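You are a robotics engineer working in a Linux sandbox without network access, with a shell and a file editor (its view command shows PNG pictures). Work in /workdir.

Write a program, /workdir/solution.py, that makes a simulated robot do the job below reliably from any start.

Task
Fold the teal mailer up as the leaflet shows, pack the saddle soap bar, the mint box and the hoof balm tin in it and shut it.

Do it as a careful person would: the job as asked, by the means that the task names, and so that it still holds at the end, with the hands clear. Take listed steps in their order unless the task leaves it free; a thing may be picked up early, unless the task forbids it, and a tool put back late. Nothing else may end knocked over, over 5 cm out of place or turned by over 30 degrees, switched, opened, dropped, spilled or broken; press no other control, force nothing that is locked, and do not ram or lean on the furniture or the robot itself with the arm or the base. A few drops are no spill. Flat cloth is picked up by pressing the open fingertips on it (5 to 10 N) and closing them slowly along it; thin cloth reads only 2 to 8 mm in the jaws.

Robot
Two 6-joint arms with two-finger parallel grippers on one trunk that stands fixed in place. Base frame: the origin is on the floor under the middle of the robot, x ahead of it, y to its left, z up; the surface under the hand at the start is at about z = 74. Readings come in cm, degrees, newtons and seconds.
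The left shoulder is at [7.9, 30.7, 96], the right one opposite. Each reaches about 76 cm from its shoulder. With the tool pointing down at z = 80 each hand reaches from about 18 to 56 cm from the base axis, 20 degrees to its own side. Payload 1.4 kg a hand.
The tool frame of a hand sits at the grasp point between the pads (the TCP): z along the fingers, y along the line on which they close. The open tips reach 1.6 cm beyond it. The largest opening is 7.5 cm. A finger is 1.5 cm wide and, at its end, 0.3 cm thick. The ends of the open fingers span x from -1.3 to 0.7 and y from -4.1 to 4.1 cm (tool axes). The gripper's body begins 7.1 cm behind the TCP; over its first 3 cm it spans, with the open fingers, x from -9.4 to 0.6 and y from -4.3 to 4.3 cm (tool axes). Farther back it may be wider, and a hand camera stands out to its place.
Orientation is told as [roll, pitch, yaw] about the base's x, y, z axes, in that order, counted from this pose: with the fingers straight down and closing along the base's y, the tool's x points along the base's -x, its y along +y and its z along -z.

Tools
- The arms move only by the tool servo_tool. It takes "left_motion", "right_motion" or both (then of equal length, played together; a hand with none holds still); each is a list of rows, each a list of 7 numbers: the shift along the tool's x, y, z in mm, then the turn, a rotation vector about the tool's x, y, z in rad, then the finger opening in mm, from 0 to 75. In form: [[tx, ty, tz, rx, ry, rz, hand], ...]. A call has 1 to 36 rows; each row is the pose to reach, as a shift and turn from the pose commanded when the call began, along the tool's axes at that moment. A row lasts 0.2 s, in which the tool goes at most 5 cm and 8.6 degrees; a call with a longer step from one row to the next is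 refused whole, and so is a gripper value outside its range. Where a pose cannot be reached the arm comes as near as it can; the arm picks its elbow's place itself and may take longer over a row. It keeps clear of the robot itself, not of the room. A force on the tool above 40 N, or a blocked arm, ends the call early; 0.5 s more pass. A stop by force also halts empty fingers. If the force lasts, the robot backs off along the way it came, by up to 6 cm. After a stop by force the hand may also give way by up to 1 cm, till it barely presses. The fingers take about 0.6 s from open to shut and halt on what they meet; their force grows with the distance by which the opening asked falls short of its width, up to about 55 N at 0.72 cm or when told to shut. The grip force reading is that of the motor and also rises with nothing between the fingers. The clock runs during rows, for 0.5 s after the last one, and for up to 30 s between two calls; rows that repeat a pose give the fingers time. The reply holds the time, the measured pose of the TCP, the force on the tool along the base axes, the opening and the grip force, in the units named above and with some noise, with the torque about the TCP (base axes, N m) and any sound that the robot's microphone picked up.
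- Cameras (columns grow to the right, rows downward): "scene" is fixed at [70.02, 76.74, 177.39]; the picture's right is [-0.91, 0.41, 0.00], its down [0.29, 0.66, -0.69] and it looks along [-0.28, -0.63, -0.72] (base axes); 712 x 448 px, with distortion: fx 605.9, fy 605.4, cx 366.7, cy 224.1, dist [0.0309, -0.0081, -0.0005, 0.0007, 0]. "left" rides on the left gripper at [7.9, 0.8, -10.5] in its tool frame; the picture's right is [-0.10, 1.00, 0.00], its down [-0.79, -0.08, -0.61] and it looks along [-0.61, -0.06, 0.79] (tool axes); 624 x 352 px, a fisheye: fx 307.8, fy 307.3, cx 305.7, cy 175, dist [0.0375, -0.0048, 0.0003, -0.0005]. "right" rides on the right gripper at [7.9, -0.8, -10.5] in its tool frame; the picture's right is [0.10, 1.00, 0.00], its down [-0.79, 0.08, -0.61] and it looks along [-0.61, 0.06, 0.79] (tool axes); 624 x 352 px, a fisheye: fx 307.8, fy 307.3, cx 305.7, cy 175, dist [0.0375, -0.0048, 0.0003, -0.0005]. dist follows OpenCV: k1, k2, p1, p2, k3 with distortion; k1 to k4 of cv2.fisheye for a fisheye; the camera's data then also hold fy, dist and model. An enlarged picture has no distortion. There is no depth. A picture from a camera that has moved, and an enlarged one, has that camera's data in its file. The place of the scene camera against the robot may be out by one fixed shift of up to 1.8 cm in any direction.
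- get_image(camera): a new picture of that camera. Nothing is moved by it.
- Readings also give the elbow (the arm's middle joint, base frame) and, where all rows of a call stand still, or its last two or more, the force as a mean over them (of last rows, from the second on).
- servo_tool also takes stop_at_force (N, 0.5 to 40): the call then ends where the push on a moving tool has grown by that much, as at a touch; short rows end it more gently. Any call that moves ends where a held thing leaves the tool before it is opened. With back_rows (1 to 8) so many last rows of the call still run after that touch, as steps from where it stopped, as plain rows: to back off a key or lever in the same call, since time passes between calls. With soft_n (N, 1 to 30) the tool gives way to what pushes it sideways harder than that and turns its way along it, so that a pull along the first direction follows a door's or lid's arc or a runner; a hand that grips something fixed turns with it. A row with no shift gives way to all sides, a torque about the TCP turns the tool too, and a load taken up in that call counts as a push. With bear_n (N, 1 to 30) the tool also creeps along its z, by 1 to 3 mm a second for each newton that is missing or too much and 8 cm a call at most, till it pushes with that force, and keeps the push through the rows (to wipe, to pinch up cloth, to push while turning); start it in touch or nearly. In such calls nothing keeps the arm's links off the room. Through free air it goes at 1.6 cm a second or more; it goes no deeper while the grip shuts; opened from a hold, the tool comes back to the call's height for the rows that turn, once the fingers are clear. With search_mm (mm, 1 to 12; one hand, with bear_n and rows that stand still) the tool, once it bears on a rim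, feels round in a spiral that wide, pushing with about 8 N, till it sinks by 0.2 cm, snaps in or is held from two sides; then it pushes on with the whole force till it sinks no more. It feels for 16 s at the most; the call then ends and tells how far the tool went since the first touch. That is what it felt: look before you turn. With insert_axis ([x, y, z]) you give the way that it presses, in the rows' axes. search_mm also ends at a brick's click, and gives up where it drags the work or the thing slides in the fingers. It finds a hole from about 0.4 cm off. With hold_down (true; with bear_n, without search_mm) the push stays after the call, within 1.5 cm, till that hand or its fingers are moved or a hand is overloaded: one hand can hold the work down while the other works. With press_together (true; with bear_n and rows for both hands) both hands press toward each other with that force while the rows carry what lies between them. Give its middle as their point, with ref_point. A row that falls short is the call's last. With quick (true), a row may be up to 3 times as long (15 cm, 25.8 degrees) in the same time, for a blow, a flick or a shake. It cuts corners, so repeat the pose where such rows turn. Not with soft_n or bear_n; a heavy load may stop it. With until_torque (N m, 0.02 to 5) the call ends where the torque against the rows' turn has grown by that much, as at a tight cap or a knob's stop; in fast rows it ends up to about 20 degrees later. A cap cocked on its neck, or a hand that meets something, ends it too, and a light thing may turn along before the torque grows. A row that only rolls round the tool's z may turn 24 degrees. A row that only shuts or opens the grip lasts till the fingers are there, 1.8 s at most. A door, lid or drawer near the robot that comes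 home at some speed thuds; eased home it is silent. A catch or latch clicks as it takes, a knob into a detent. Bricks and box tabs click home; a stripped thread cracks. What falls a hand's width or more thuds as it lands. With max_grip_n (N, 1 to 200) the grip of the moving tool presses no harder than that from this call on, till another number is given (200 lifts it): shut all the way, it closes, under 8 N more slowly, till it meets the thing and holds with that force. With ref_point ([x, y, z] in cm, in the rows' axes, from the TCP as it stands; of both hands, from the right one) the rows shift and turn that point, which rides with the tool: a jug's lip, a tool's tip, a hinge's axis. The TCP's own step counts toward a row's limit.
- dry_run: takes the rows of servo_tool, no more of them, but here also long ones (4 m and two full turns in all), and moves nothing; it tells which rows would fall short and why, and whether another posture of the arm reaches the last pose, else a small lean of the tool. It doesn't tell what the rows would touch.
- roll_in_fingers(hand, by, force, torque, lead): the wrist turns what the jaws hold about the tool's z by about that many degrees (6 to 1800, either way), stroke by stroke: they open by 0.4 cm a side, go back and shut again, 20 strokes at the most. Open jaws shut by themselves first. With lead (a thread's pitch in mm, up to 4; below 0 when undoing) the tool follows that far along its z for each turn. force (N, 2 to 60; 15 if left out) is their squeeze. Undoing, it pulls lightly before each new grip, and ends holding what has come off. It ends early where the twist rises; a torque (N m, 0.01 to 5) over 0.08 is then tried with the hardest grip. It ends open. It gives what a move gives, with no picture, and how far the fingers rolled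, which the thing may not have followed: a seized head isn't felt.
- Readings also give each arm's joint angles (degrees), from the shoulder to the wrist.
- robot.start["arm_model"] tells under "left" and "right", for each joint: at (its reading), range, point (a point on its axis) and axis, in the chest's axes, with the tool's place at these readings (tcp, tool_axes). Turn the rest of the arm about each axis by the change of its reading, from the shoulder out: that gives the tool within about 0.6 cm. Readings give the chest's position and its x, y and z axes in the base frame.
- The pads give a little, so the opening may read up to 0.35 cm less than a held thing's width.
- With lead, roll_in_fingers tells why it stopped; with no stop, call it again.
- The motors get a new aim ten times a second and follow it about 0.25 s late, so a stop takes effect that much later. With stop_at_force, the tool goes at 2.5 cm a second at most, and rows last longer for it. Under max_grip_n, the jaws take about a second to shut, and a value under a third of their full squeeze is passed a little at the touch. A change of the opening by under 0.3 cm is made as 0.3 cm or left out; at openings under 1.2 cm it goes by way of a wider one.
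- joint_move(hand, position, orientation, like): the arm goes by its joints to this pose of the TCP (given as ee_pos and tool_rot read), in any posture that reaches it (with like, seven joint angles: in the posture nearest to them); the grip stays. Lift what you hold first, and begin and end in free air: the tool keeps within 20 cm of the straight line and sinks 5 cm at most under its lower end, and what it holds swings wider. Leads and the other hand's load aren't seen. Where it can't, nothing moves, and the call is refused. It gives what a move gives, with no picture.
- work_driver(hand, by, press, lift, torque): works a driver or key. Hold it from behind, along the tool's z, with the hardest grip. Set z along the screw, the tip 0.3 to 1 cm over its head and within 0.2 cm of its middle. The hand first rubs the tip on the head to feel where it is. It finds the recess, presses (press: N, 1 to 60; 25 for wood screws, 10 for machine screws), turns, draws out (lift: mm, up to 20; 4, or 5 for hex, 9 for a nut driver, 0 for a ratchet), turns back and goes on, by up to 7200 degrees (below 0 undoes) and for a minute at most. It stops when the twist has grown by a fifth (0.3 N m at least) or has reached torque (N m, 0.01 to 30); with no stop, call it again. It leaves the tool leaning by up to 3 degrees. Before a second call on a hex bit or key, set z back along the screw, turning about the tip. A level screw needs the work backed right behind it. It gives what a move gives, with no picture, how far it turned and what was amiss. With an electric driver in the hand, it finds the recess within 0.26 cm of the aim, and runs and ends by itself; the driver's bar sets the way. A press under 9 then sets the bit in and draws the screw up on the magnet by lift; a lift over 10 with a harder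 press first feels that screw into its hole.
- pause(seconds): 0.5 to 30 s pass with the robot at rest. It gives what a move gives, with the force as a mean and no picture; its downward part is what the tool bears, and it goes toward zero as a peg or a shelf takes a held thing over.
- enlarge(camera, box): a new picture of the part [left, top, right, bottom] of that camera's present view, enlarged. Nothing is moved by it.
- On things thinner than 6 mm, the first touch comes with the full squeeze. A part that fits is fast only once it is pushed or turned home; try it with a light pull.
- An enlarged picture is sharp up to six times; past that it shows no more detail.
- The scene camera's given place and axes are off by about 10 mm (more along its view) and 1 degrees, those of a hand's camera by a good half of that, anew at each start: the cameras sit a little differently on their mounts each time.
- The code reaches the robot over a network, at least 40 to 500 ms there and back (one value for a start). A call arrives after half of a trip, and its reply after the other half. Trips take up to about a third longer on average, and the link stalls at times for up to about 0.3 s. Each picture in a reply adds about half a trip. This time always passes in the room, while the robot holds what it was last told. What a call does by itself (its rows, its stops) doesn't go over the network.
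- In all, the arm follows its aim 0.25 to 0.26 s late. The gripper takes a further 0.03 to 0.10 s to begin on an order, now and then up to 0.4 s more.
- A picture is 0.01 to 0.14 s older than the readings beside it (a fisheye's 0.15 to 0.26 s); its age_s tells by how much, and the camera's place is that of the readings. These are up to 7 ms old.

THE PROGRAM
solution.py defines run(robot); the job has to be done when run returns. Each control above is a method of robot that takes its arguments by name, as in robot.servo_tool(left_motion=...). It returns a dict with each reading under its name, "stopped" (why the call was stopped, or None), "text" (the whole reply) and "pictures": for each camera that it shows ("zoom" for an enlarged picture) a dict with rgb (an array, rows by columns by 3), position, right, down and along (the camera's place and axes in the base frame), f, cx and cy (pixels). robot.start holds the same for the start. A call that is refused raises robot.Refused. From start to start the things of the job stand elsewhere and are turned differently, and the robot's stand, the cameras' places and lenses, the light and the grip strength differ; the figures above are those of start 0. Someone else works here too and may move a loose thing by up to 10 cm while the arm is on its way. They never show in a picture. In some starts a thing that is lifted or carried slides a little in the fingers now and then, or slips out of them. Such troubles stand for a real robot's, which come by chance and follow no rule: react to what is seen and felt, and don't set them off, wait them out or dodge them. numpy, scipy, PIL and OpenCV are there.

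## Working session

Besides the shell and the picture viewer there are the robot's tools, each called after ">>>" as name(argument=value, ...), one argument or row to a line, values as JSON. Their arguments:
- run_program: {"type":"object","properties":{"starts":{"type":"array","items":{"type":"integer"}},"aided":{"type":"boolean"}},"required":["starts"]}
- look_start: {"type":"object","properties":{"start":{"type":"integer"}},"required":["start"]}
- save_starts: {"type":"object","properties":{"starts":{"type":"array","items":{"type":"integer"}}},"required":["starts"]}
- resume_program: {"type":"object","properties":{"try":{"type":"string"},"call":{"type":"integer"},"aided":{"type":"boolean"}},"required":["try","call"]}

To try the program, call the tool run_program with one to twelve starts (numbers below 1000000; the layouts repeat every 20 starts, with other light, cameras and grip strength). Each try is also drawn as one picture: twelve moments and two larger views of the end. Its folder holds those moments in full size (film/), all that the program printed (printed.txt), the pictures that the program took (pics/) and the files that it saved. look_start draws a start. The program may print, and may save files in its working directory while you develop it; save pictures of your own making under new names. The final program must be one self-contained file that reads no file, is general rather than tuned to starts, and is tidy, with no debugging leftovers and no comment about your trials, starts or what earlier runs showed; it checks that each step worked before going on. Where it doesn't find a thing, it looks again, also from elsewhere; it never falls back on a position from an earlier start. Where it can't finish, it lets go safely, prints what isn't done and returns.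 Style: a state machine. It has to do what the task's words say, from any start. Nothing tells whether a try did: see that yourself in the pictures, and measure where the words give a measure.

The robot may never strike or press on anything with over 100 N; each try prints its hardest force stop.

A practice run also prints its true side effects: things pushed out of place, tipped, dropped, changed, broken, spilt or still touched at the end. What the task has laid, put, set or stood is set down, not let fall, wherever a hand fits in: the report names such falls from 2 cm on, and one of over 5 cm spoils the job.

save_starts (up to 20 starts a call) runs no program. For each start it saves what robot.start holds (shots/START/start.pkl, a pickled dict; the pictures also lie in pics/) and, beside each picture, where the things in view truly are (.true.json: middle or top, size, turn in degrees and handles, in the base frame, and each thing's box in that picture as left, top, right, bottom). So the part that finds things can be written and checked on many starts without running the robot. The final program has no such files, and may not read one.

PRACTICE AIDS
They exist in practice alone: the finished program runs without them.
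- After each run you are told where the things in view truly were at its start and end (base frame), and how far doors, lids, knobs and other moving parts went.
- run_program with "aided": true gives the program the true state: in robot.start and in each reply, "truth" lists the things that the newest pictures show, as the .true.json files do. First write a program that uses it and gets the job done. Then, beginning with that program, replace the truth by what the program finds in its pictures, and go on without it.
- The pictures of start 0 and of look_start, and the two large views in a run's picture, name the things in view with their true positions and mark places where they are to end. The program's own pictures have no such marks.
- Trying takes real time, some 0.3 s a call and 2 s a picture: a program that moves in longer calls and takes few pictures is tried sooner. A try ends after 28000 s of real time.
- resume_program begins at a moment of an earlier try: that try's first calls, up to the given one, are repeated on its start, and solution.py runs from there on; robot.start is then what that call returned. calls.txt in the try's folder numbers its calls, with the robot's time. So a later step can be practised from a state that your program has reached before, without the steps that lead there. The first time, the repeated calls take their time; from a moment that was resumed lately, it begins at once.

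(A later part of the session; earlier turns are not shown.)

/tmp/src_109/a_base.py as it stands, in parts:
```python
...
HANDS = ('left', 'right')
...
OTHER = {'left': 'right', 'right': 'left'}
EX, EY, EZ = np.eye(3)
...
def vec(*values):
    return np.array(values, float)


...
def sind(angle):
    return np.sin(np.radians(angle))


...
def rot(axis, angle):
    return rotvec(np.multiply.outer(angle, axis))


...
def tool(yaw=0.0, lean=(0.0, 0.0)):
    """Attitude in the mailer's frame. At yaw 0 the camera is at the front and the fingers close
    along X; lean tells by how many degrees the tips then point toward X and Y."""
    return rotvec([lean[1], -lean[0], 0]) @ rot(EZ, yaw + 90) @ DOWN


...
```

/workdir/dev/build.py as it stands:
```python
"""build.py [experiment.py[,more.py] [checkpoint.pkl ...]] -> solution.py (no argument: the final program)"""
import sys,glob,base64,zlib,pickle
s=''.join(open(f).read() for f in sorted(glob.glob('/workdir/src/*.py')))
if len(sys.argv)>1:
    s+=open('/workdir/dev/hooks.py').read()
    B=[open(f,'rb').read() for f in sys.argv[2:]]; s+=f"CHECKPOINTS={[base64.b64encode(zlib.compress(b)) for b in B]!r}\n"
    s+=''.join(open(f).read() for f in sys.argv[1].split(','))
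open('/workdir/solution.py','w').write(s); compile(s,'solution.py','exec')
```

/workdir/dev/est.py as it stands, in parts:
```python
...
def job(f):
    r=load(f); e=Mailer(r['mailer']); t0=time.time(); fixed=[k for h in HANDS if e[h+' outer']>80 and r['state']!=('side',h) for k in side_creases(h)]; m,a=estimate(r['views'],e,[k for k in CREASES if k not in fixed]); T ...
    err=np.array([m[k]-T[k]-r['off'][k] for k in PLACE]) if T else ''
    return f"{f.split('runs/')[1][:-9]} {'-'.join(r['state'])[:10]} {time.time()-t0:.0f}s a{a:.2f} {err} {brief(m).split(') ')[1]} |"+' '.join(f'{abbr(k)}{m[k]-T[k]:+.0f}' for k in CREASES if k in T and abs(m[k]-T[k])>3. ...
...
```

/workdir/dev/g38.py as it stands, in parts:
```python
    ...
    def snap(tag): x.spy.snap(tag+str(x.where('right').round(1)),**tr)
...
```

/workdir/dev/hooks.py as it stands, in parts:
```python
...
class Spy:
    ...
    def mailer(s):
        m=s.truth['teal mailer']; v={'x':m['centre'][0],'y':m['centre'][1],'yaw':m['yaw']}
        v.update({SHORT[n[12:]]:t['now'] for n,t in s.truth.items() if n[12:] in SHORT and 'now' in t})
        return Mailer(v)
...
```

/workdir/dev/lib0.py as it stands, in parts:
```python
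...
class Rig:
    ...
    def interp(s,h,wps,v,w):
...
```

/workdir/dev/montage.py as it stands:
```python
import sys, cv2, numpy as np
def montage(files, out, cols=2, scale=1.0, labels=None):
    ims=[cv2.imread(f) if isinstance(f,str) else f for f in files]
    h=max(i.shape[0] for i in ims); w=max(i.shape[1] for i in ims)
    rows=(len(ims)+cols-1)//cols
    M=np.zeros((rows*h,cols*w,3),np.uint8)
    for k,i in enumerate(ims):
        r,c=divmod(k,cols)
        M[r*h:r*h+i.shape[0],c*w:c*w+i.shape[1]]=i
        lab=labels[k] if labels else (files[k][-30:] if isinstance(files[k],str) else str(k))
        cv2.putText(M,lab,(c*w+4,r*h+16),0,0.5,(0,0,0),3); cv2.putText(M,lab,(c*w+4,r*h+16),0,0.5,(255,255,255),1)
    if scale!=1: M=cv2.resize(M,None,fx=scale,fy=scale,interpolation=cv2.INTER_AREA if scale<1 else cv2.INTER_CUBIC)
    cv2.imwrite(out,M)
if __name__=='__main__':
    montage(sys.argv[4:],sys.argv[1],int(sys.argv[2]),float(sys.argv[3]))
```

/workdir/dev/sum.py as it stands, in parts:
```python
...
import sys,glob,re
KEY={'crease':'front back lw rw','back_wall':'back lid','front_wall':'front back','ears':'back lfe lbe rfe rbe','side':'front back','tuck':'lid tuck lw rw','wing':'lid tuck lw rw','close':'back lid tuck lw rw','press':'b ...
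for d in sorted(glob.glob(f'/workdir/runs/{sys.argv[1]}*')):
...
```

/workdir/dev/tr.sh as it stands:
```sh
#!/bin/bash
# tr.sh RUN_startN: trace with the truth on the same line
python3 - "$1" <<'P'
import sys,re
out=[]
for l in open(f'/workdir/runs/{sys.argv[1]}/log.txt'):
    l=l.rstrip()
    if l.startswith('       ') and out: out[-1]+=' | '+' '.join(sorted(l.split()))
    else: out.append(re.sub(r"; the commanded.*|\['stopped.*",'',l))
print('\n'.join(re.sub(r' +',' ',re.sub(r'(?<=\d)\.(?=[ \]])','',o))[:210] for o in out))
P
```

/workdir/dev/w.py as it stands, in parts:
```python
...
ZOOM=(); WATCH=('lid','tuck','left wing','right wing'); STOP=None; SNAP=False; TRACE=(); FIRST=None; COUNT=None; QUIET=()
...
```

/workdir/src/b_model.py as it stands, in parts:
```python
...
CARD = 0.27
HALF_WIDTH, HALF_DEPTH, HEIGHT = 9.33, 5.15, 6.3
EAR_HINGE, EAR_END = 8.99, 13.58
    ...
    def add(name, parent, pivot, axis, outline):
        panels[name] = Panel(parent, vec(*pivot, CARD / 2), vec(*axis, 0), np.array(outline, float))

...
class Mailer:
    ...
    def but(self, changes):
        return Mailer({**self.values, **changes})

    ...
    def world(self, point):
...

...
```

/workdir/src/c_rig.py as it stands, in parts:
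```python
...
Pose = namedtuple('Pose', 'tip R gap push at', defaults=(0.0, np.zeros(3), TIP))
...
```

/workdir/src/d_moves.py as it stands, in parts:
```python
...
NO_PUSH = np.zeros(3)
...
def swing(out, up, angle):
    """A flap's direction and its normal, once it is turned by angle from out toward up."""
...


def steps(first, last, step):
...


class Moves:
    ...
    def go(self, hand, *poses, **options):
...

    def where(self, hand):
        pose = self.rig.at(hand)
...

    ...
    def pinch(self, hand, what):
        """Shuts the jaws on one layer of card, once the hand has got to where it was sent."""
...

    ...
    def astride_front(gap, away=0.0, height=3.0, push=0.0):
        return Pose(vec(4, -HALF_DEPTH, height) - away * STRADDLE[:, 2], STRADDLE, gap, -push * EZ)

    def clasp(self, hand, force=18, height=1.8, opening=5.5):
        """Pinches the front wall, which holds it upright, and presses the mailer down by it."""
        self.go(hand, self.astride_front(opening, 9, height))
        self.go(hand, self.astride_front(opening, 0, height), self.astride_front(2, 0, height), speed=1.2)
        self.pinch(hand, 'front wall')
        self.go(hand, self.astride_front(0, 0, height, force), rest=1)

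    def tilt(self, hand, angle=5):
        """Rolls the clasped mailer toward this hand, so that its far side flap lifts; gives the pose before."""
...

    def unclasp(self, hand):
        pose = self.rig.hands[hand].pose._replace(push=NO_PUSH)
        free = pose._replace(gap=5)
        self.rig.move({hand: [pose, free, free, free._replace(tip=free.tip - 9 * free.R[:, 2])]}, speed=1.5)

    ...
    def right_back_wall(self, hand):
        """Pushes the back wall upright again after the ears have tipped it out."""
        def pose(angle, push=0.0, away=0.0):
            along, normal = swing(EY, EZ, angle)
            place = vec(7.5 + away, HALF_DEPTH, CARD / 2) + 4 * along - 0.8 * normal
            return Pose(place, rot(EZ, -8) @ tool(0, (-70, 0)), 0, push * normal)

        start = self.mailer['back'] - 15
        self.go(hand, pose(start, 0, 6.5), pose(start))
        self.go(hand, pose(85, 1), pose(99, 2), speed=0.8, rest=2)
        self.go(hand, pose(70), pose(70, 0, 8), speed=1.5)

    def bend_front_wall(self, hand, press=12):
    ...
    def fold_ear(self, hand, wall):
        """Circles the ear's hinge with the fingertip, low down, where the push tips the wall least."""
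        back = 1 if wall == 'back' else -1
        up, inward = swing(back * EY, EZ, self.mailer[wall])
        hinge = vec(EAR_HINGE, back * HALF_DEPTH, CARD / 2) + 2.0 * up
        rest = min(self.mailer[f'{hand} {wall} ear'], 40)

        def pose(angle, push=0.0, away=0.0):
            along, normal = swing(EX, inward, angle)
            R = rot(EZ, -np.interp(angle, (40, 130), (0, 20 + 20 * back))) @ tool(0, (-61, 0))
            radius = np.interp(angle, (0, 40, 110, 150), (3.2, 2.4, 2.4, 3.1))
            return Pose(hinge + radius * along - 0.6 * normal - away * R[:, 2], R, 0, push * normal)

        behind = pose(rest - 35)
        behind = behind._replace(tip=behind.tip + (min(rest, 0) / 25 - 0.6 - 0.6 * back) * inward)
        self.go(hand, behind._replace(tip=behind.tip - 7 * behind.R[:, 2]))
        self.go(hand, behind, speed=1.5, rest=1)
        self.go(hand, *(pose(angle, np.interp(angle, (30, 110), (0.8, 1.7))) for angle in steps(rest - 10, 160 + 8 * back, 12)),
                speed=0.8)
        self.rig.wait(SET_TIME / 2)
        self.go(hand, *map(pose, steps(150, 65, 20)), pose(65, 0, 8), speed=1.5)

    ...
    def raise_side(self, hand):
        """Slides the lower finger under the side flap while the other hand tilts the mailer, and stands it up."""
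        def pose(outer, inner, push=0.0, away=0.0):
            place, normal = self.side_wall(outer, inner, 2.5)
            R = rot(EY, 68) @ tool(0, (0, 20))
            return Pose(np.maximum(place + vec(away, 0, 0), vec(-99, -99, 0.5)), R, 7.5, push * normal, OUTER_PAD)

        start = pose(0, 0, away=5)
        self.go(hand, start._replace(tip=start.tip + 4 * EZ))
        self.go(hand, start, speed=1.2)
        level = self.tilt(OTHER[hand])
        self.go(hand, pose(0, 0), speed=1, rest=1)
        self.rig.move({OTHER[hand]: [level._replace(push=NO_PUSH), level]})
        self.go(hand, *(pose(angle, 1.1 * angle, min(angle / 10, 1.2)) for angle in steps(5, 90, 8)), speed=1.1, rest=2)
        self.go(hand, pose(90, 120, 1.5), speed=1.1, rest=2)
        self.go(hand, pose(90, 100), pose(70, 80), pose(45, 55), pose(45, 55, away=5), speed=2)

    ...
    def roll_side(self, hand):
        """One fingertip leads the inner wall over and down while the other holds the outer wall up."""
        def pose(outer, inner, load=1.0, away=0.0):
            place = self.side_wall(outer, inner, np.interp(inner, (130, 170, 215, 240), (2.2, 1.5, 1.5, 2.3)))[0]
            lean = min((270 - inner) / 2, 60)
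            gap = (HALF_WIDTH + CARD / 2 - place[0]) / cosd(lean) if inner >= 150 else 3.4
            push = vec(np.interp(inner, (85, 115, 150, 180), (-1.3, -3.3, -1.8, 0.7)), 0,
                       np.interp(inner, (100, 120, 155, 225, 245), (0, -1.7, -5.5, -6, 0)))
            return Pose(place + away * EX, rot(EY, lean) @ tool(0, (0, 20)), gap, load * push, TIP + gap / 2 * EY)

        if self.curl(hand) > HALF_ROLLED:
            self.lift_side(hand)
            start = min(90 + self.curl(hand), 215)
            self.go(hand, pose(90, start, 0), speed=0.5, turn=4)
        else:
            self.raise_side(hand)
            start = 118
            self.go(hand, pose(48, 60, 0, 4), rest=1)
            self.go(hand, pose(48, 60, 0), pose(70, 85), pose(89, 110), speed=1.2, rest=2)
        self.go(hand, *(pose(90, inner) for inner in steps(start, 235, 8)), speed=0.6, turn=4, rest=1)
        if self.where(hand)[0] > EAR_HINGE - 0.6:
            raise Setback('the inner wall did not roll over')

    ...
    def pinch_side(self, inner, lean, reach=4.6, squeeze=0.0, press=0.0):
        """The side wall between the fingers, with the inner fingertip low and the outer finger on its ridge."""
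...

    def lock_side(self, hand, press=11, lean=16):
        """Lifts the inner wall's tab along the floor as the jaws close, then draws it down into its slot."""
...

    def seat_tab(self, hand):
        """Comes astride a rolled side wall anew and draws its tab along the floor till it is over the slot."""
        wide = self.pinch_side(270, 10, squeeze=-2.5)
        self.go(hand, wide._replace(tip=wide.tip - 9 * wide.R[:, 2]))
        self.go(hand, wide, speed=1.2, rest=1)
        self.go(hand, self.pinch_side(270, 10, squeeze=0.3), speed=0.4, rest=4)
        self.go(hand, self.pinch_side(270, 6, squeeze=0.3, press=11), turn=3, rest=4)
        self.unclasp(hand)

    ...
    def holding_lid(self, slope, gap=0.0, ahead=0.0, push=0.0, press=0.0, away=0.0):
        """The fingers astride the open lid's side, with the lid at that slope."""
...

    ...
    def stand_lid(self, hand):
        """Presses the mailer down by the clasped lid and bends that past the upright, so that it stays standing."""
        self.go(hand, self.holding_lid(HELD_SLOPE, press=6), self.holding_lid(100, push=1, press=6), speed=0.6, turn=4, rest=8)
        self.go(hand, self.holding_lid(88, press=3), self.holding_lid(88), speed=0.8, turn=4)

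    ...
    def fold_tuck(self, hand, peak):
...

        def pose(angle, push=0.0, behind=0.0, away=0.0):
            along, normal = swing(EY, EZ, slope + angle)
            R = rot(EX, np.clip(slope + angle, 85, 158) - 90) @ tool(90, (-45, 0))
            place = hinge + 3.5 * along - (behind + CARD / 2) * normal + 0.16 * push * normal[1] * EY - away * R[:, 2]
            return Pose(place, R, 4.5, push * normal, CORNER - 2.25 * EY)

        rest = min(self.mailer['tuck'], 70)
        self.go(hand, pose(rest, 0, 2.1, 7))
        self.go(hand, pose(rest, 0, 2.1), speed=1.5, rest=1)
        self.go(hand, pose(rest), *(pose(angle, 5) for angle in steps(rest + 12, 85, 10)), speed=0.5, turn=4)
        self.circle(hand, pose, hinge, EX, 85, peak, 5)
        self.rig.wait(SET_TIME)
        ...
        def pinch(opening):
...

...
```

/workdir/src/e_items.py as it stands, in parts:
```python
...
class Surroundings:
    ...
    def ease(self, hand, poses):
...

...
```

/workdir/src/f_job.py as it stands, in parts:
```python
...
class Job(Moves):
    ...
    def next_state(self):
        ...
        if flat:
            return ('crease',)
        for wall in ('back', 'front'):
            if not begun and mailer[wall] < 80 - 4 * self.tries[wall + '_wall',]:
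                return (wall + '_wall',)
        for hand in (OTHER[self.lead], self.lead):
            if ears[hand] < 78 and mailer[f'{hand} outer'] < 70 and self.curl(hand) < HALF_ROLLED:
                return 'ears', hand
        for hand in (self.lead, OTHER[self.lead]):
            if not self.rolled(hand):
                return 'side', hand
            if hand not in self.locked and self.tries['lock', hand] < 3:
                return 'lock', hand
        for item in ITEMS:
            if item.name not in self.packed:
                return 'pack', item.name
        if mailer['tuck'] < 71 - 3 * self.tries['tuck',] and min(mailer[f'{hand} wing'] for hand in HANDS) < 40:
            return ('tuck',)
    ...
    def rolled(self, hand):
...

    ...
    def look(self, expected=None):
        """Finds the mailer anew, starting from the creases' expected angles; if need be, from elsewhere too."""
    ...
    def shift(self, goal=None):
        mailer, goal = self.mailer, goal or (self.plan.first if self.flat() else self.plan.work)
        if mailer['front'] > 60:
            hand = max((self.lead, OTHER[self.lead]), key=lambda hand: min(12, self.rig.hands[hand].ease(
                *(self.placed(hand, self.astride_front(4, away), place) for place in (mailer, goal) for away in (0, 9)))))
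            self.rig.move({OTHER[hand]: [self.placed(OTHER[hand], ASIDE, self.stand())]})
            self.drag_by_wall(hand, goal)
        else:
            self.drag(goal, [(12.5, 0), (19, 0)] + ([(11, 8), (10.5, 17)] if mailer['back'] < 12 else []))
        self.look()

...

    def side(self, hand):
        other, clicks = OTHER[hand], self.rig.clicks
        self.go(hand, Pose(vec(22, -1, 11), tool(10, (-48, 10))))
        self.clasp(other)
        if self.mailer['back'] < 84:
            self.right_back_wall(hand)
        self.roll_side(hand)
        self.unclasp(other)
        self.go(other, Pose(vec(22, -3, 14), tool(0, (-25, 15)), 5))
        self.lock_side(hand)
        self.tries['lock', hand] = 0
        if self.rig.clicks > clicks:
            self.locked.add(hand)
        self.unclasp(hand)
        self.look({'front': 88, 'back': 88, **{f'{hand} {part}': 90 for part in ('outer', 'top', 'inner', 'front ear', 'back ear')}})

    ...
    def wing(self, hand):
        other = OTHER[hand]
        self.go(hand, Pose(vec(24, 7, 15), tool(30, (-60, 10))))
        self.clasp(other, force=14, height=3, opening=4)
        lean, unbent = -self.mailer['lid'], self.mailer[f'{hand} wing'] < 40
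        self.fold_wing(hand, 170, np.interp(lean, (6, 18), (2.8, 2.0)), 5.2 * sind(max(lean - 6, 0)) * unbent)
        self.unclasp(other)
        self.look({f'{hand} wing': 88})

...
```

```bash
cd /workdir; python3 - <<'E'
import re
def sub(p,a,b):
    s=open(p).read(); assert s.count(a)==1,(a,s.count(a)); open(p,'w').write(s.replace(a,b))
D,F='src/d_moves.py','src/f_job.py'
sub(D,"Pose(vec(4, -HALF_DEPTH, height) - away","Pose(vec(4, -HALF_DEPTH - CARD, height) - away")
sub(D,'''        """Pinches the front wall, which holds it upright, and presses the mailer down by it."""''',
'''        """Pinches the front wall, which holds it upright and draws the mailer to the jaws' middle, and presses it down."""''')
sub(D,'''        self.pinch(hand, 'front wall')
''','''        self.pinch(hand, 'front wall')
        x, y, _ = self.mailer.world((self.where(hand) - self.astride_front(0).tip) * EY)
        self.mailer = self.mailer.but({'x': x, 'y': y})
''')
sub(D,'''    def unclasp(self, hand):
        pose = self.rig.hands[hand].pose._replace(push=NO_PUSH)
        free = pose._replace(gap=5)''','''    def unclasp(self, hand, opening=5):
        pose = self.rig.hands[hand].pose._replace(push=NO_PUSH)
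        free = pose._replace(gap=opening)''')
sub(D,'''        def pose(angle, push=0.0, away=0.0):
            along, normal = swing(EY, EZ, angle)
            place = vec(7.5 + away, HALF_DEPTH, CARD / 2) + 4 * along - 0.8 * normal
            return Pose(place, rot(EZ, -8) @ tool(0, (-70, 0)), 0, push * normal)

        start = self.mailer['back'] - 15
        self.go(hand, pose(start, 0, 6.5), pose(start))
        self.go(hand, pose(85, 1), pose(99, 2), speed=0.8, rest=2)
        self.go(hand, pose(70), pose(70, 0, 8), speed=1.5)
''','''        def pose(angle, push=0.0, behind=0.0, away=0.0):
            along, normal = swing(EY, EZ, angle)
            place = vec(7.2 + away, HALF_DEPTH + behind, CARD / 2) + 4 * along - 0.8 * normal
            return Pose(place, rot(EZ, -8) @ tool(0, (-70, 0)), 0, push * normal)

        start = self.mailer['back'] - 15
        self.go(hand, pose(start, 0, 0.7, 6.8), rest=2)
        self.go(hand, pose(start, 0, 0.7), speed=1.2, rest=1)
        self.go(hand, pose(85, 1), pose(99, 2), speed=0.8, rest=8)
        self.go(hand, pose(70), pose(70, 0, 0, 8.3), speed=1.5)
''')
sub(D,"(min(rest, 0) / 25 - 0.6 - 0.6 * back)","(min(rest, 0) / 25 - 0.9 - 0.3 * back)")
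sub(D,"steps(rest - 10, 160 + 8 * back, 12)","steps(rest - 10, 161 + 3 * back, 12)")
sub(D,"pose(45, 55), pose(45, 55, away=5), speed=2)","pose(45, 55), pose(45, 55, away=7.5), speed=2)")
sub(D,"self.go(hand, pose(48, 60, 0, 4), rest=1)","self.go(hand, pose(48, 60, 0, 6), rest=1)")
sub(D,"self.holding_lid(100, push=1, press=6)","self.holding_lid(103, push=1, press=6)")
sub(D,'''        self.go(hand, self.pinch_side(270, 6, squeeze=0.3, press=11), turn=3, rest=4)
        self.unclasp(hand)''','''        self.go(hand, self.pinch_side(270, 6, squeeze=0.3, press=11), turn=3, rest=4)
        self.unclasp(hand, 7.5)''')
sub(F,'''        for hand in (self.lead, OTHER[self.lead]):
            if not self.rolled(hand):''','''        if not self.rolled(self.lead) and mailer['back'] < 79 - 2 * self.tries['back_upright',]:
            return ('back_upright',)
        for hand in (self.lead, OTHER[self.lead]):
            if not self.rolled(hand):''')
sub(F,'''    def side(self, hand):
        other, clicks = OTHER[hand], self.rig.clicks
        self.go(hand, Pose(vec(22, -1, 11), tool(10, (-48, 10))))
        self.clasp(other)
        if self.mailer['back'] < 84:
            self.right_back_wall(hand)
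''','''    def back_upright(self):
        """Else the back ears stand too high for the side walls to roll over them."""
        lead, other = self.lead, OTHER[self.lead]
        self.go(lead, Pose(vec(22, 4, 11), tool(10, (-48, 10))))
        self.clasp(other)
        self.right_back_wall(lead)
        self.go(lead, Pose(vec(22, 4, 12), tool(30, (-40, 0))))
        self.unclasp(other)
        self.look({'back': 83})

    def side(self, hand):
        other, clicks = OTHER[hand], self.rig.clicks
        self.go(hand, Pose(vec(22, -1, 11), tool(10, (-48, 10))))
        self.clasp(other)
''')
sub(F,'''            self.locked.add(hand)
        self.unclasp(hand)
''','''            self.locked.add(hand)
        self.unclasp(hand, 7.5)
''')
sub(F,'''            hand = max((self.lead, OTHER[self.lead]), key=lambda hand: min(12, self.rig.hands[hand].ease(''',
'''            free = [hand for hand in (self.lead, OTHER[self.lead]) if mailer[f'{hand} outer'] < 25 or self.rolled(hand)]
            hand = max(free or HANDS, key=lambda hand: min(12, self.rig.hands[hand].ease(''')
sub(F,"np.interp(lean, (6, 18), (2.8, 2.0)), 5.2 * sind(max(lean - 6, 0)) * unbent)","np.interp(lean, (6, 18), (2.45, 1.65)), 0.35 + 5.2 * sind(max(lean - 6, 0)) * unbent)")
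E
sed -i "s/'side':'front back',/'side':'front back','back_upright':'back lbe rbe',/" dev/sum.py
cat > dev/o.py <<'E'
TRACE=(); SNAP='zl'; ZOOM=((6,0,4),10); COUNT=3; QUIET=('both','clasp','shut','tilt')
WATCH=('right outer','right top','right inner','right front ear','right back ear','back','front')
def FIRST(job):
    global TRACE
    job.side('right')
    TRACE=('side','back_upright')
E
python3 dev/build.py dev/w.py,dev/o.py runs/122_start61/ck_214.pkl; cat dev/alldry.sh
```

```text
for s in "$@"; do echo -n "$s: "; python3 /workdir/dev/dry2.py $s -i | grep -v -E '^   (shut|clasp|unclasp|tilt|set_down):[0-9]+ card' | sed -E 's/np.float64\(([-0-9]+)[.0-9]*\)/\1/; s/Grasp\(hand=//; s/heading=//' | grep -v -E "set \[3[678]\.[59] " | tr '\n' '|' | tr -s ' ' | cut -c1-420; echo; done
```

>>> resume_program(
  try="122_start61",
  call=214,
  aided=true,
)

```text
start 61: the program ran to its end; ended at 788 s after 100 calls; force stops 0; side effects: none; picture: runs/125_start61/film.png
truly, at the start (base frame, cm): teal mailer middle [22.1, -4.3, 74.1], turned -105.0 degrees; saddle soap bar middle [38.5, 22.3, 74.9], turned -6.0 degrees; teal mailer inside top [22.5, -4.4, 74.3], turned -105.0 degrees; mint box middle [20.4, 25.9, 74.8], turned -141.0 degrees; hoof balm tin middle [37.0, -32.6, 74.9], turned 38.0 degrees; teal mailer left inner wall middle [27.1, 14.4, 74.1], turned to -0.0 degrees (shut 90.0, open 0.0); teal mailer left wall top middle [26.2, 11.1, 74.1], turned to -0.0 degrees (shut 90.0, open 0.0); teal mailer left back ear middle [32.9, 4.5, 74.1], turned to 0.0 degrees (shut 90.0, open 0.0); teal mailer left outer wall middle [25.3, 7.8, 74.1], turned to -0.0 degrees (shut 90.0, open 0.0); teal mailer left lid wing middle [40.7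, 1.6, 74.1], turned to 0.0 degrees (shut 90.0, open 0.0); teal mailer right back ear middle [27.2, -17.3, 74.1], turned to 0.0 degrees (shut 90.0, open 0.0); teal mailer right lid wing middle [35.4, -18.7, 74.1], turned to 0.0 degrees (shut 90.0, open 0.0); teal mailer back wall middle [30.2, -6.5, 74.1], turned to -0.0 degrees (shut 90.0, open 0.0); teal mailer lid middle [38.0, -8.5, 74.1], turned to -0.0 degrees (shut 90.0, open 0.0); teal mailer right outer wall middle [19.0, -16.4, 74.1], turned to -0.0 degrees (shut 90.0, open 0.0); teal mailer right wall top middle [18.1, -19.8, 74.1], turned to -0.0 degrees (shut 90.0, open 0.0)
truly, at the end (base frame, cm): teal mailer middle [39.5, -0.3, 74.1], turned -91.0 degrees; saddle soap bar middle [45.7, 35.5, 74.9], turned 7.0 degrees; teal mailer inside top [39.9, -0.3, 74.3], turned -91.0 degrees; mint box middle [20.4, 25.9, 74.8], turned -141.0 degrees; hoof balm tin middle [39.5, -36.3, 74.9], turned 31.0 degrees; teal mailer right inner wall middle [39.4, -10.6, 80.7], turned to 70.6 degrees (shut 90.0, open 0.0); teal mailer right wall top middle [39.3, -13.5, 79.5], turned to 39.3 degrees (shut 90.0, open 0.0); teal mailer left front ear middle [36.7, 8.6, 77.2], turned to 95.8 degrees (shut 90.0, open 0.0); teal mailer right front ear middle [36.4, -9.2, 77.2], turned to 89.9 degrees (shut 90.0, open 0.0); teal mailer right outer wall middle [39.3, -11.6, 76.6], turned to 51.8 degrees (shut 90.0, open 0.0); teal mailer right lid wing middle [49.3, -10.9, 83.6], turned to 8.8 degrees (shut 90.0, open 0.0); teal mailer left lid wing middle [49.9, 10.1, 83.3], turned to 1.1 degrees (shut 90.0, open 0.0); teal mailer left back ear middle [43.1, 8.4, 77.5], turned to 96.8 degrees (shut 90.0, open 0.0); teal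 mailer right back ear middle [42.8, -9.4, 77.5], turned to 86.7 degrees (shut 90.0, open 0.0); teal mailer left wall top middle [39.8, 15.7, 74.2], turned to 0.2 degrees (shut 90.0, open 0.0); teal mailer left outer wall middle [39.8, 12.2, 74.2], turned to 0.3 degrees (shut 90.0, open 0.0)
truly, parts that move: teal mailer left inner wall turns from 90 (shut) to 0 (open) degrees: -0 at the start, -0 to 0.2 on the way, 0.1 at the end; teal mailer left wall top turns from 90 (shut) to 0 (open) degrees: -0 at the start, -0 to 0.4 on the way, 0.2 at the end; teal mailer left back ear turns from 90 (shut) to 0 (open) degrees: 0 at the start, 0 to 97.1 on the way, 96.8 at the end; teal mailer left outer wall turns from 90 (shut) to 0 (open) degrees: -0 at the start, -0 to 4.9 on the way, 0.3 at the end; teal mailer left lid wing turns from 90 (shut) to 0 (open) degrees: 0 at the start, 0 to 1.1 on the way, 1.1 at the end; teal mailer right back ear turns from 90 (shut) to 0 (open) degrees: 0 at the start, 0 to 153 on the way, 86.7 at the end; teal mailer right lid wing turns from 90 (shut) to 0 (open) degrees: 0 at the start, 0 to 8.8 on the way, 8.8 at the end; teal mailer back wall turns from 90 (shut) to 0 (open) degrees: -0 at the start, -0 to 81.2 on the way, 80.7 at the end
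```

```bash
cd /workdir; dev/tr.sh 125_start61 | sed 's/ front=\(89\|90\)//; s/ rfe=\(89\|90\)//' | grep -v " both \| clasp l tip=\[ 8"
```

```text
 ! 234 stopped in row 8 (right hand): the held thing left the tool
 saw a0.68 M(39.7,-0.7,-94) front=88 back=70 lid=-45 lfe=97 lbe=98 rbe=94 rw=9 ro=94 rt=90 ri=106 | [ 0.07 -0.09 0.25] rbe+11 ro+42 rt+50 ri+36
240 t654 lock right
 saw a0.72 M(39.1,-3.3,-94) front=88 back=72 lid=-45 lfe=96 lbe=98 rbe=23 rw=9 ro=95 rt=90 ri=106 | [ 0.07 -0.14 0.53] rbe-69 ro+43 rt+51 ri+37
251 t684 shift
 saw a0.74 M(38.7,-0.1,-91) front=88 back=82 lid=-45 lfe=97 lbe=99 rbe=17 rw=9 ro=48 rt=86 ri=114 | [ 0.09 -0.08 0.11] rbe-74 rt+46 ri+45
261 t712 side right
 262 side r tip=[22.2 -1.2 10.6] e=[ 0.2 -0.2 -0.4] dR=[-0 -1 -0] g=0.00 | M(39.3,-0.5,74.1,-91) rbe=91 ri=69 ro=44 rt=40
 268 clasp l tip=[ 3.9 -5.1 1.9] e=[-0.1 0.3 0.1] dR=[ 0 -0 1] g=1.94 | M(39.3,-0.5,74.1,-91) back=81 rbe=91 ri=69 ro=44 rt=40
 271 shut l tip=[ 3.7 -5 2 ] e=[-0.3 0.4 0.2] dR=[ 1 -0 1] g=0.19 | M(39.7,-0.5,74.2,-91) back=81 rbe=91 ri=69 ro=44 rt=40
 274 clasp l tip=[ 4 -5.6 1.6] e=[ 0 -0.2 -0.2] dR=[-1 1 0] g=0.19 | M(39.7,-0.5,74.2,-91) back=81 rbe=91 ri=69 ro=44 rt=40
 277 lift_side r tip=[17.4 -2.6 6.5] e=[ 0.1 -0.5 -0.5] dR=[-2 -1 -0] g=5.99 | M(39.7,-0.5,74.2,-91) back=81 rbe=91 ri=69 ro=44 rt=40
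 280 lift_side r tip=[12.1 0.2 4.7] e=[-0 0.2 -0 ] dR=[-0 -0 0] g=5.99 | M(39.7,-0.5,74.2,-91) back=81 rbe=91 ri=69 ro=44 rt=40
 283 lift_side r tip=[7.4 0.4 7.1] e=[0 0.4 0.4] dR=[ 1 1 -0] g=5.99 | M(39.7,-0.5,74.2,-91) back=81 rbe=91 ri=69 ro=89 rt=40
 286 roll_side r tip=[8.2 0.4 5.7] e=[-0.2 0.4 0.4] dR=[1 1 0] g=2.40 | M(39.8,-0.4,74.1,-90) back=81 rbe=91 rfe=91 ri=78 ro=88 rt=47
 289 roll_side r tip=[ 8.7 -0.3 3.9] e=[ 0.3 -0.3 -0.6] dR=[-1 -1 0] g=2.40 | M(39.8,-0.4,74.2,-90) back=81 rbe=89 rfe=91 ri=102 ro=89 rt=58
 292 unclasp l tip=[ 8.5 -5.3 9.8] e=[0 0.1 0.2] dR=[ 0 -0 0] g=5.02
 292 unclasp r(idle) tip=[ 9.1 -0.6 3.7] e=[ 0.7 -0.6 -0.8] dR=[-1 -2 0] g=2.11 | M(39.5,-1.2,74.1,-90) back=81 rbe=89 rfe=91 ri=102 ro=89 rt=56
 295 side l tip=[22.2 -3 14 ] e=[ 0.2 -0 0 ] dR=[ 0 0 -0] g=5.02
 295 side r(idle) tip=[ 9.2 -0.6 3.6] e=[ 0.8 -0.6 -0.8] dR=[-1 -2 0] g=2.11 | M(39.5,-1.2,74.1,-90) back=81 rbe=89 rfe=91 ri=102 ro=89 rt=56
 298 lock_side r tip=[8.2 0.2 3.1] e=[-0.2 0.2 0.1] dR=[ 1 1 -0] g=4.05 | M(39.9,-0.6,74.1,-90) back=81 rbe=89 rfe=91 ri=100 ro=88 rt=54
 301 lock_side r tip=[9.2 0.1 2.2] e=[-0.4 0.1 0.1] dR=[0 1 0] g=1.84 | M(39.9,-0.4,74.1,-89) back=81 rbe=90 ri=118 ro=90 rt=62
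 304 lock_side r tip=[8.7 0 1.9] e=[-0.3 0 0 ] dR=[0 0 1] g=0.89 | M(39.9,-0.4,74.2,-90) back=81 rbe=90 ri=119 ro=90 rt=61
 307 unclasp r tip=[ 8.9 -2.7 10.2] e=[-0.1 0.4 -0 ] dR=[ 0 0 -1] g=7.51 | M(39.5,-0.3,74.1,-91) back=81 rbe=87 ri=71 ro=52 rt=39
 saw a0.75 M(38.9,0.1,-90) front=88 back=82 lid=-46 lfe=98 lbe=98 rfe=95 rbe=85 rw=9 ro=53 rt=31 ri=85 | [ 0.05 -0.03 0.16] rt-9 ri+14
```

```bash
cd /workdir; ls runs/125_start61/pics | grep png | tail -22 | tr '\n' ' '; sed -n '/^def estimate/,/^class Ground/p' src/b_model.py
```

```text
332_zoom.png 333_left.png 335_zoom.png 336_left.png 338_zoom.png 339_left.png 341_zoom.png 342_left.png 345_zoom.png 346_left.png 348_zoom.png 349_left.png 351_zoom.png 352_left.png 354_zoom.png 355_left.png 357_zoom.png 358_left.png 360_zoom.png 361_left.png 362_left.png 363_right.png def estimate(views, expected, creases):
    """The mailer as the pictures show it, and the share of its edges that they bear out.
    The other creases, and those that can't be seen, stay as expected."""
    evidence = [Evidence(view, expected.world(vec(0, 4, 4))) for view in views]

    def best(mailer, changes, judges=()):
        def merit(other):
            surprise = np.minimum([abs(other[name] - expected[name]) for name in creases], 30).sum()
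            sunk = np.maximum(TABLE - 0.4 - other.place(RIM_PANEL[::20], RIM_POINT[::20])[:, 2], 0).sum()
            return (sum(part.score(other) for part in evidence) + 20 * sum(judge(other) for judge in judges)
                    - 5 * surprise - 100 * sunk)

        return max([mailer] + [mailer.but(change) for change in changes], key=merit)

    mailer = expected
    for sizes, reaches in (((4, 2, 1, 0.5), (10, 7, 5)), ((0.5,), (6, 5, 4, 3)), ((), (4, 3, 2))):
        for size in sizes:
            before = None
            while mailer is not before:
                before, mailer = mailer, best(mailer, [{key: mailer[key] + sign * size * (3 if key == 'yaw' else 1)}
                                                       for key in PLACE for sign in (-1, 1)])
        for name in creases:
            judges = [own_edges(view, mailer, name) for view in views if not sizes]
            mailer = best(mailer, alternatives(mailer, name), judges)
        for reach in reaches:
            mailer, agreement = fit_edges(views, mailer, creases, reach)
    return mailer, agreement


# ---------------------------------------------------------------- the table and the things on it

def on_map(layer, points):
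    cells = np.round((points[..., :2] - MAP_POINTS[0, 0, :2]) / MAP_STEP).astype(int)
    return layer[np.clip(cells[..., 1], 0, len(MAP_Y) - 1), np.clip(cells[..., 0], 0, len(MAP_X) - 1)]


def depth_inside(region):
    """Each map cell's distance from the region's rim, above 0 inside."""
    inside, outside = (cv2.distanceTransform(part.astype(np.uint8), cv2.DIST_L2, 5) for part in (region, ~region))
    return MAP_STEP * (inside - outside)


class Ground:
```

```bash
cd /workdir; cd runs/125_start61/pics; python3 ../../../dev/montage.py /workdir/view/m.png 2 1.0 345_zoom.png 346_left.png 348_zoom.png 349_left.png 354_zoom.png 355_left.png; cd /workdir; sed -n '/^class Evidence/,/^def estimate/p' src/b_model.py
```

```text
class Evidence:
    """Rays through a picture, each weighted by how well a teal face would explain its pixels."""

    def __init__(self, view, centre):
        typical = np.percentile(np.r_[view.teal[view.teal > 0.25], 0.5], 70)
        teal = np.clip(view.teal / typical, 0, 1)
        smooth, free = cv2.GaussianBlur(teal, (0, 0), 2.5), view.hidden < 0.5
        grid = np.zeros_like(free)
        grid[3::6, 3::6] = True
        rim = (np.abs(teal - smooth) > 0.12) & (smooth > 0.15) & (np.indices(teal.shape).sum(0) % 3 == 0)
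        weight = 36 * grid * np.clip(4 * teal - 2.2, -1, 0.7) + 15 * rim * (teal - smooth)
        rows, columns = np.nonzero((grid | rim) & free)
        rays = view.rays(np.c_[columns, rows])
        near = np.linalg.norm(np.cross(centre - view.eye, rays), axis=1) < 27
        self.eye, self.rays, self.weight, self.memory = view.eye, rays[near], weight[rows, columns][near], {}

    def score(self, mailer):
        return self.weight[mailer.cast(self.eye, self.rays, self.memory)[1]].sum()


def search_near(views, expected):
    """The rough place of a mailer that is folded as expected but has been moved."""
    evidence, shifts = [Evidence(view, expected.origin) for view in views], np.arange(-12, 13, 4)
    return max((expected.but({'x': expected['x'] + x, 'y': expected['y'] + y, 'yaw': expected['yaw'] + yaw})
                for x in shifts for y in shifts for yaw in range(-45, 46, 15)),
               key=lambda mailer: sum(part.score(mailer) for part in evidence))


RANGES = {'front': (0, 120), 'back': (0, 120), 'lid': (-70, 95), 'tuck': (-20, 120), 'ear': (-70, 130),
          'wing': (-40, 130), 'outer': (0, 92), 'top': (0, 100), 'inner': (0, 110)}
SIDE_STATES = [(0, 0, 0), (15, 0, 5), (45, 5, 10), (45, 20, 60), (60, 40, 80), (75, 60, 100), (90, 84, 96)]


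def alternatives(mailer, name):
    """Other ways in which this crease, and those that go with it, may stand."""
    *hand, kind = name.split()
    angles = np.arange(*RANGES[kind], 5.0)
    changes = [{name: angle} for angle in angles]
    if kind == 'back':
        changes += [{'back': angle, 'lid': mailer['lid'] + share * (mailer['back'] - angle)}
                    for angle in angles for share in (1, 1.5) if abs(mailer['back'] - angle) < 25]
    if kind == 'lid':
        changes += [{'lid': angle, 'tuck': 180 - angle} for angle in np.arange(60, 92, 2.5)]
    if kind == 'outer':
        changes += [dict(zip(side_creases(*hand), state)) for state in SIDE_STATES]
    return changes


def side_creases(hand):
    return [f'{hand} {part}' for part in ('outer', 'top', 'inner', 'front ear', 'back ear')]


def fit_edges(views, mailer, creases, reach):
    """Fits the mailer, and a little each camera, to the edges in the pictures; also gives the share that agree."""
    keys, edges = PLACE + creases, [match_edges(view, mailer, reach) for view in views]
    spread = np.r_[2, 2, 5, np.full(len(creases), 6), np.tile(vec(0.1, 0.1, 0.1, 0.25, 0.25, 0.25), len(views))]

    def moved(x):
        return mailer.but({key: mailer[key] + change for key, change in zip(keys, x)})

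    def errors(x):
        shape, nudges = moved(x), x[len(keys):].reshape(-1, 6)
        return np.concatenate([edge_errors(view, shape, found, nudged((view.eye, view.axes), nudge))
                               for view, found, nudge in zip(views, edges, nudges)])

    x = robust_step(errors, np.zeros(len(spread)), spread, max(reach / 5, 0.6))[0]
    return moved(x), (np.abs(errors(x)) < 1.5).sum() / max(sum(len(found.index) for found in edges), 150)


def own_edges(view, mailer, name):
    """A judge of how well one panel's rim meets those edges in the picture that no other panel explains."""
    own = RIM_PANEL == NAMES.index(name)
    others = match_edges(view, mailer, 3, ~own)
    taken = KDTree(others.target[others.found])

    def judge(other):
        edges = match_edges(view, other, 4, own)
        return (taken.query(edges.target[edges.found])[0] > 4).sum() - (~edges.found).sum()

    return judge


def estimate(views, expected, creases):
```

View /workdir/view/m.png

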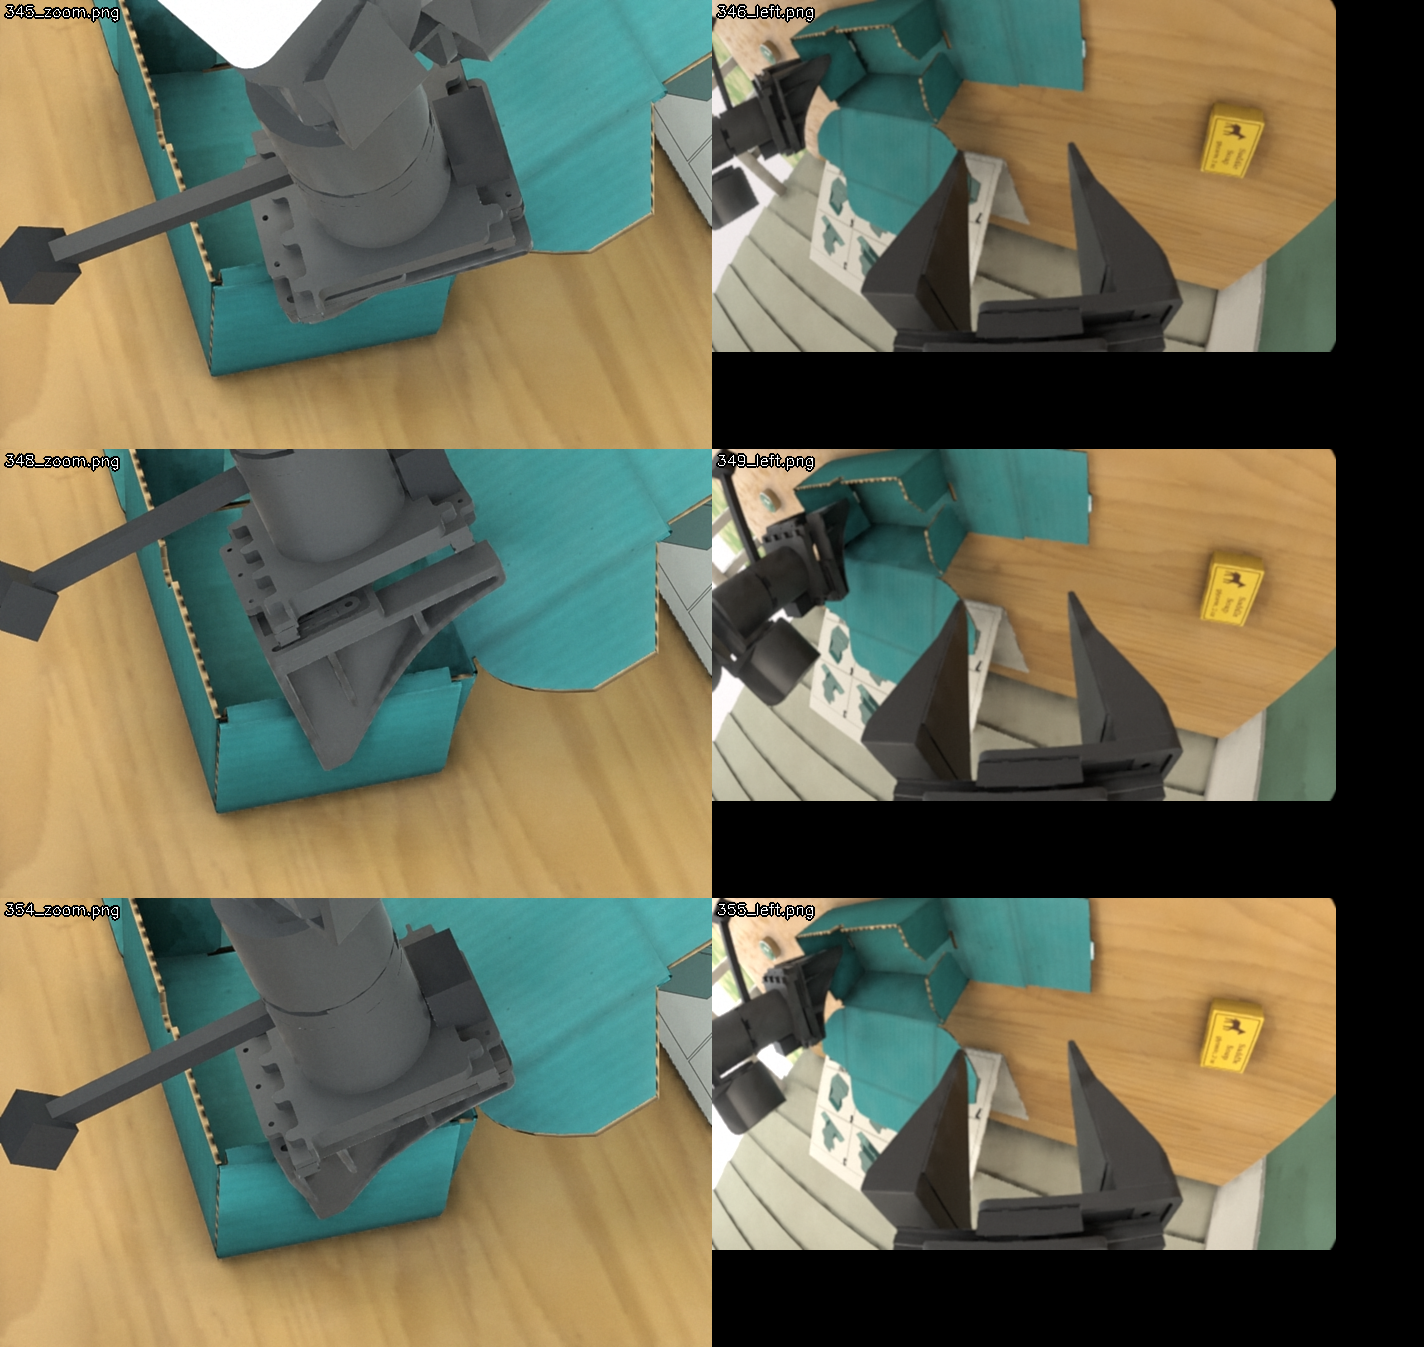

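```bash
cd /workdir
python3 - <<'E'
def sub(p,a,b):
    s=open(p).read(); assert s.count(a)==1,(a,s.count(a)); open(p,'w').write(s.replace(a,b))
D,F='/workdir/src/d_moves.py','/workdir/src/f_job.py'
sub(D,'''    def seat_tab(self, hand):''','''    def palm_side(self, hand):
        """With the side wall still between the fingers, leans the hand over and presses its palm on the ridge."""
        def pose(z, gap, push=0.0):
            return Pose(vec(EAR_HINGE, 2.8, z), tool(0, (0, 45)), gap, -push * EZ, vec(0.6, 0, -7.1))

        clicks = self.rig.clicks
        self.go(hand, self.pinch_side(270, 0, squeeze=-0.5), rest=2)
        self.go(hand, pose(2.5, 1.5), speed=0.6, turn=4, rest=1)
        self.go(hand, pose(1, 1.5), pose(1, 1.5, 10), speed=0.5, rest=2)
        for push in (10, 18, 26):
            self.go(hand, pose(1, 0.8, push), speed=0.5, rest=5)
            if self.rig.clicks > clicks:
                break

    def seat_tab(self, hand):''')
sub(F,'''        self.lock_side(hand)
''','''        self.lock_side(hand)
        if self.rig.clicks == clicks:
            self.palm_side(hand)
''')
E
cat > dev/o.py <<'E'
TRACE=('palm_side',); SNAP='zl'; ZOOM=((6,0,4),10); COUNT=2; QUIET=('both','clasp','shut','tilt')
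WATCH=('right outer','right top','right inner','right front ear','right back ear','back','front')
def FIRST(job):
    job.side('right')
E
python3 dev/build.py dev/w.py,dev/o.py runs/122_start61/ck_214.pkl; cat dev/est.py dev/recs.py; ls runs/125_start61/rec*
```

```text
exec(open('/workdir/dev/recs.py').read())
def job(f):
    r=load(f); e=Mailer(r['mailer']); t0=time.time(); fixed=[k for h in HANDS if e[h+' outer']>80 and r['state']!=('side',h) for k in side_creases(h)]; m,a=estimate(r['views'],e,[k for k in CREASES if k not in fixed]); T=r['true']
    err=np.array([m[k]-T[k]-r['off'][k] for k in PLACE]) if T else ''
    return f"{f.split('runs/')[1][:-9]} {'-'.join(r['state'])[:10]} {time.time()-t0:.0f}s a{a:.2f} {err} {brief(m).split(') ')[1]} |"+' '.join(f'{abbr(k)}{m[k]-T[k]:+.0f}' for k in CREASES if k in T and abs(m[k]-T[k])>3.5),[draw(v,m,1.2) for v in r['views']]
if __name__=='__main__':
    from multiprocessing import Pool
    F=[f for a in sys.argv[1:] for f in sorted(glob.glob(f'/workdir/runs/{a}_look.pkl'))]; R=Pool(2).map(job,F,1)
    for t,_ in R: print(t)
    montage([i for _,I in R[:4] for i in I],'/workdir/view/a.png',2,1,[t[:20] for t,I in R[:4] for i in I])
exec(open('/workdir/dev/lab.py').read())
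import pickle,sys,os,time
sys.path.insert(0,'/workdir/dev'); from montage import montage
SHORT={'front wall':'front','back wall':'back','lid':'lid','tuck flap':'tuck'}
for _h in HANDS: SHORT.update({f'{_h} front ear':f'{_h} front ear',f'{_h} back ear':f'{_h} back ear',f'{_h} lid wing':f'{_h} wing',f'{_h} outer wall':f'{_h} outer',f'{_h} wall top':f'{_h} top',f'{_h} inner wall':f'{_h} inner'})
def abbr(n): return ''.join(w[0] for w in n.split()) if ' ' in n else n
def brief(m): return f"M({m['x']:.1f},{m['y']:.1f},{m['yaw']:.0f}) "+' '.join(f"{abbr(k)}={m[k]:.0f}" for k in NAMES[1:] if abs(m[k])>2.5)
def load(f):
    r=pickle.load(open(f,'rb')); V=[]
    for v in r['views']:
        p=dict(v['picture']); p['rgb']=cv2.imdecode(p['rgb'],1); V.append(View(v['hand'],p,v['q'],v['lead'],v['pose']))
    r['views']=V; t=r['truth']; r['true']={}
    if 'teal mailer' in t:
        m=t['teal mailer']; r['true']={'x':m['centre'][0],'y':m['centre'][1],'yaw':m['yaw'],**{SHORT[n[12:]]:t[n]['now'] for n in r['seen'] if n[12:] in SHORT and 'now' in t[n]}}
    return r
def draw(v,m,z=1.3):
    im=cv2.resize(v.rgb[...,::-1],None,fx=z,fy=z,interpolation=cv2.INTER_CUBIC)
    if m is None: return im
    P=m.place(RIM_PANEL,RIM_POINT); px=v.project(P); d,_=m.cast(v.eye,unit(P-v.eye)); vis=d>np.linalg.norm(P-v.eye,axis=1)-.5
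    for p in px[vis]: cv2.circle(im,tuple(int(c) for c in (p+.5)*z),1,(0,0,255),-1)
    return im
runs/125_start61/rec_240_look.pkl
runs/125_start61/rec_251_look.pkl
runs/125_start61/rec_261_look.pkl
runs/125_start61/rec_314_look.pkl
```

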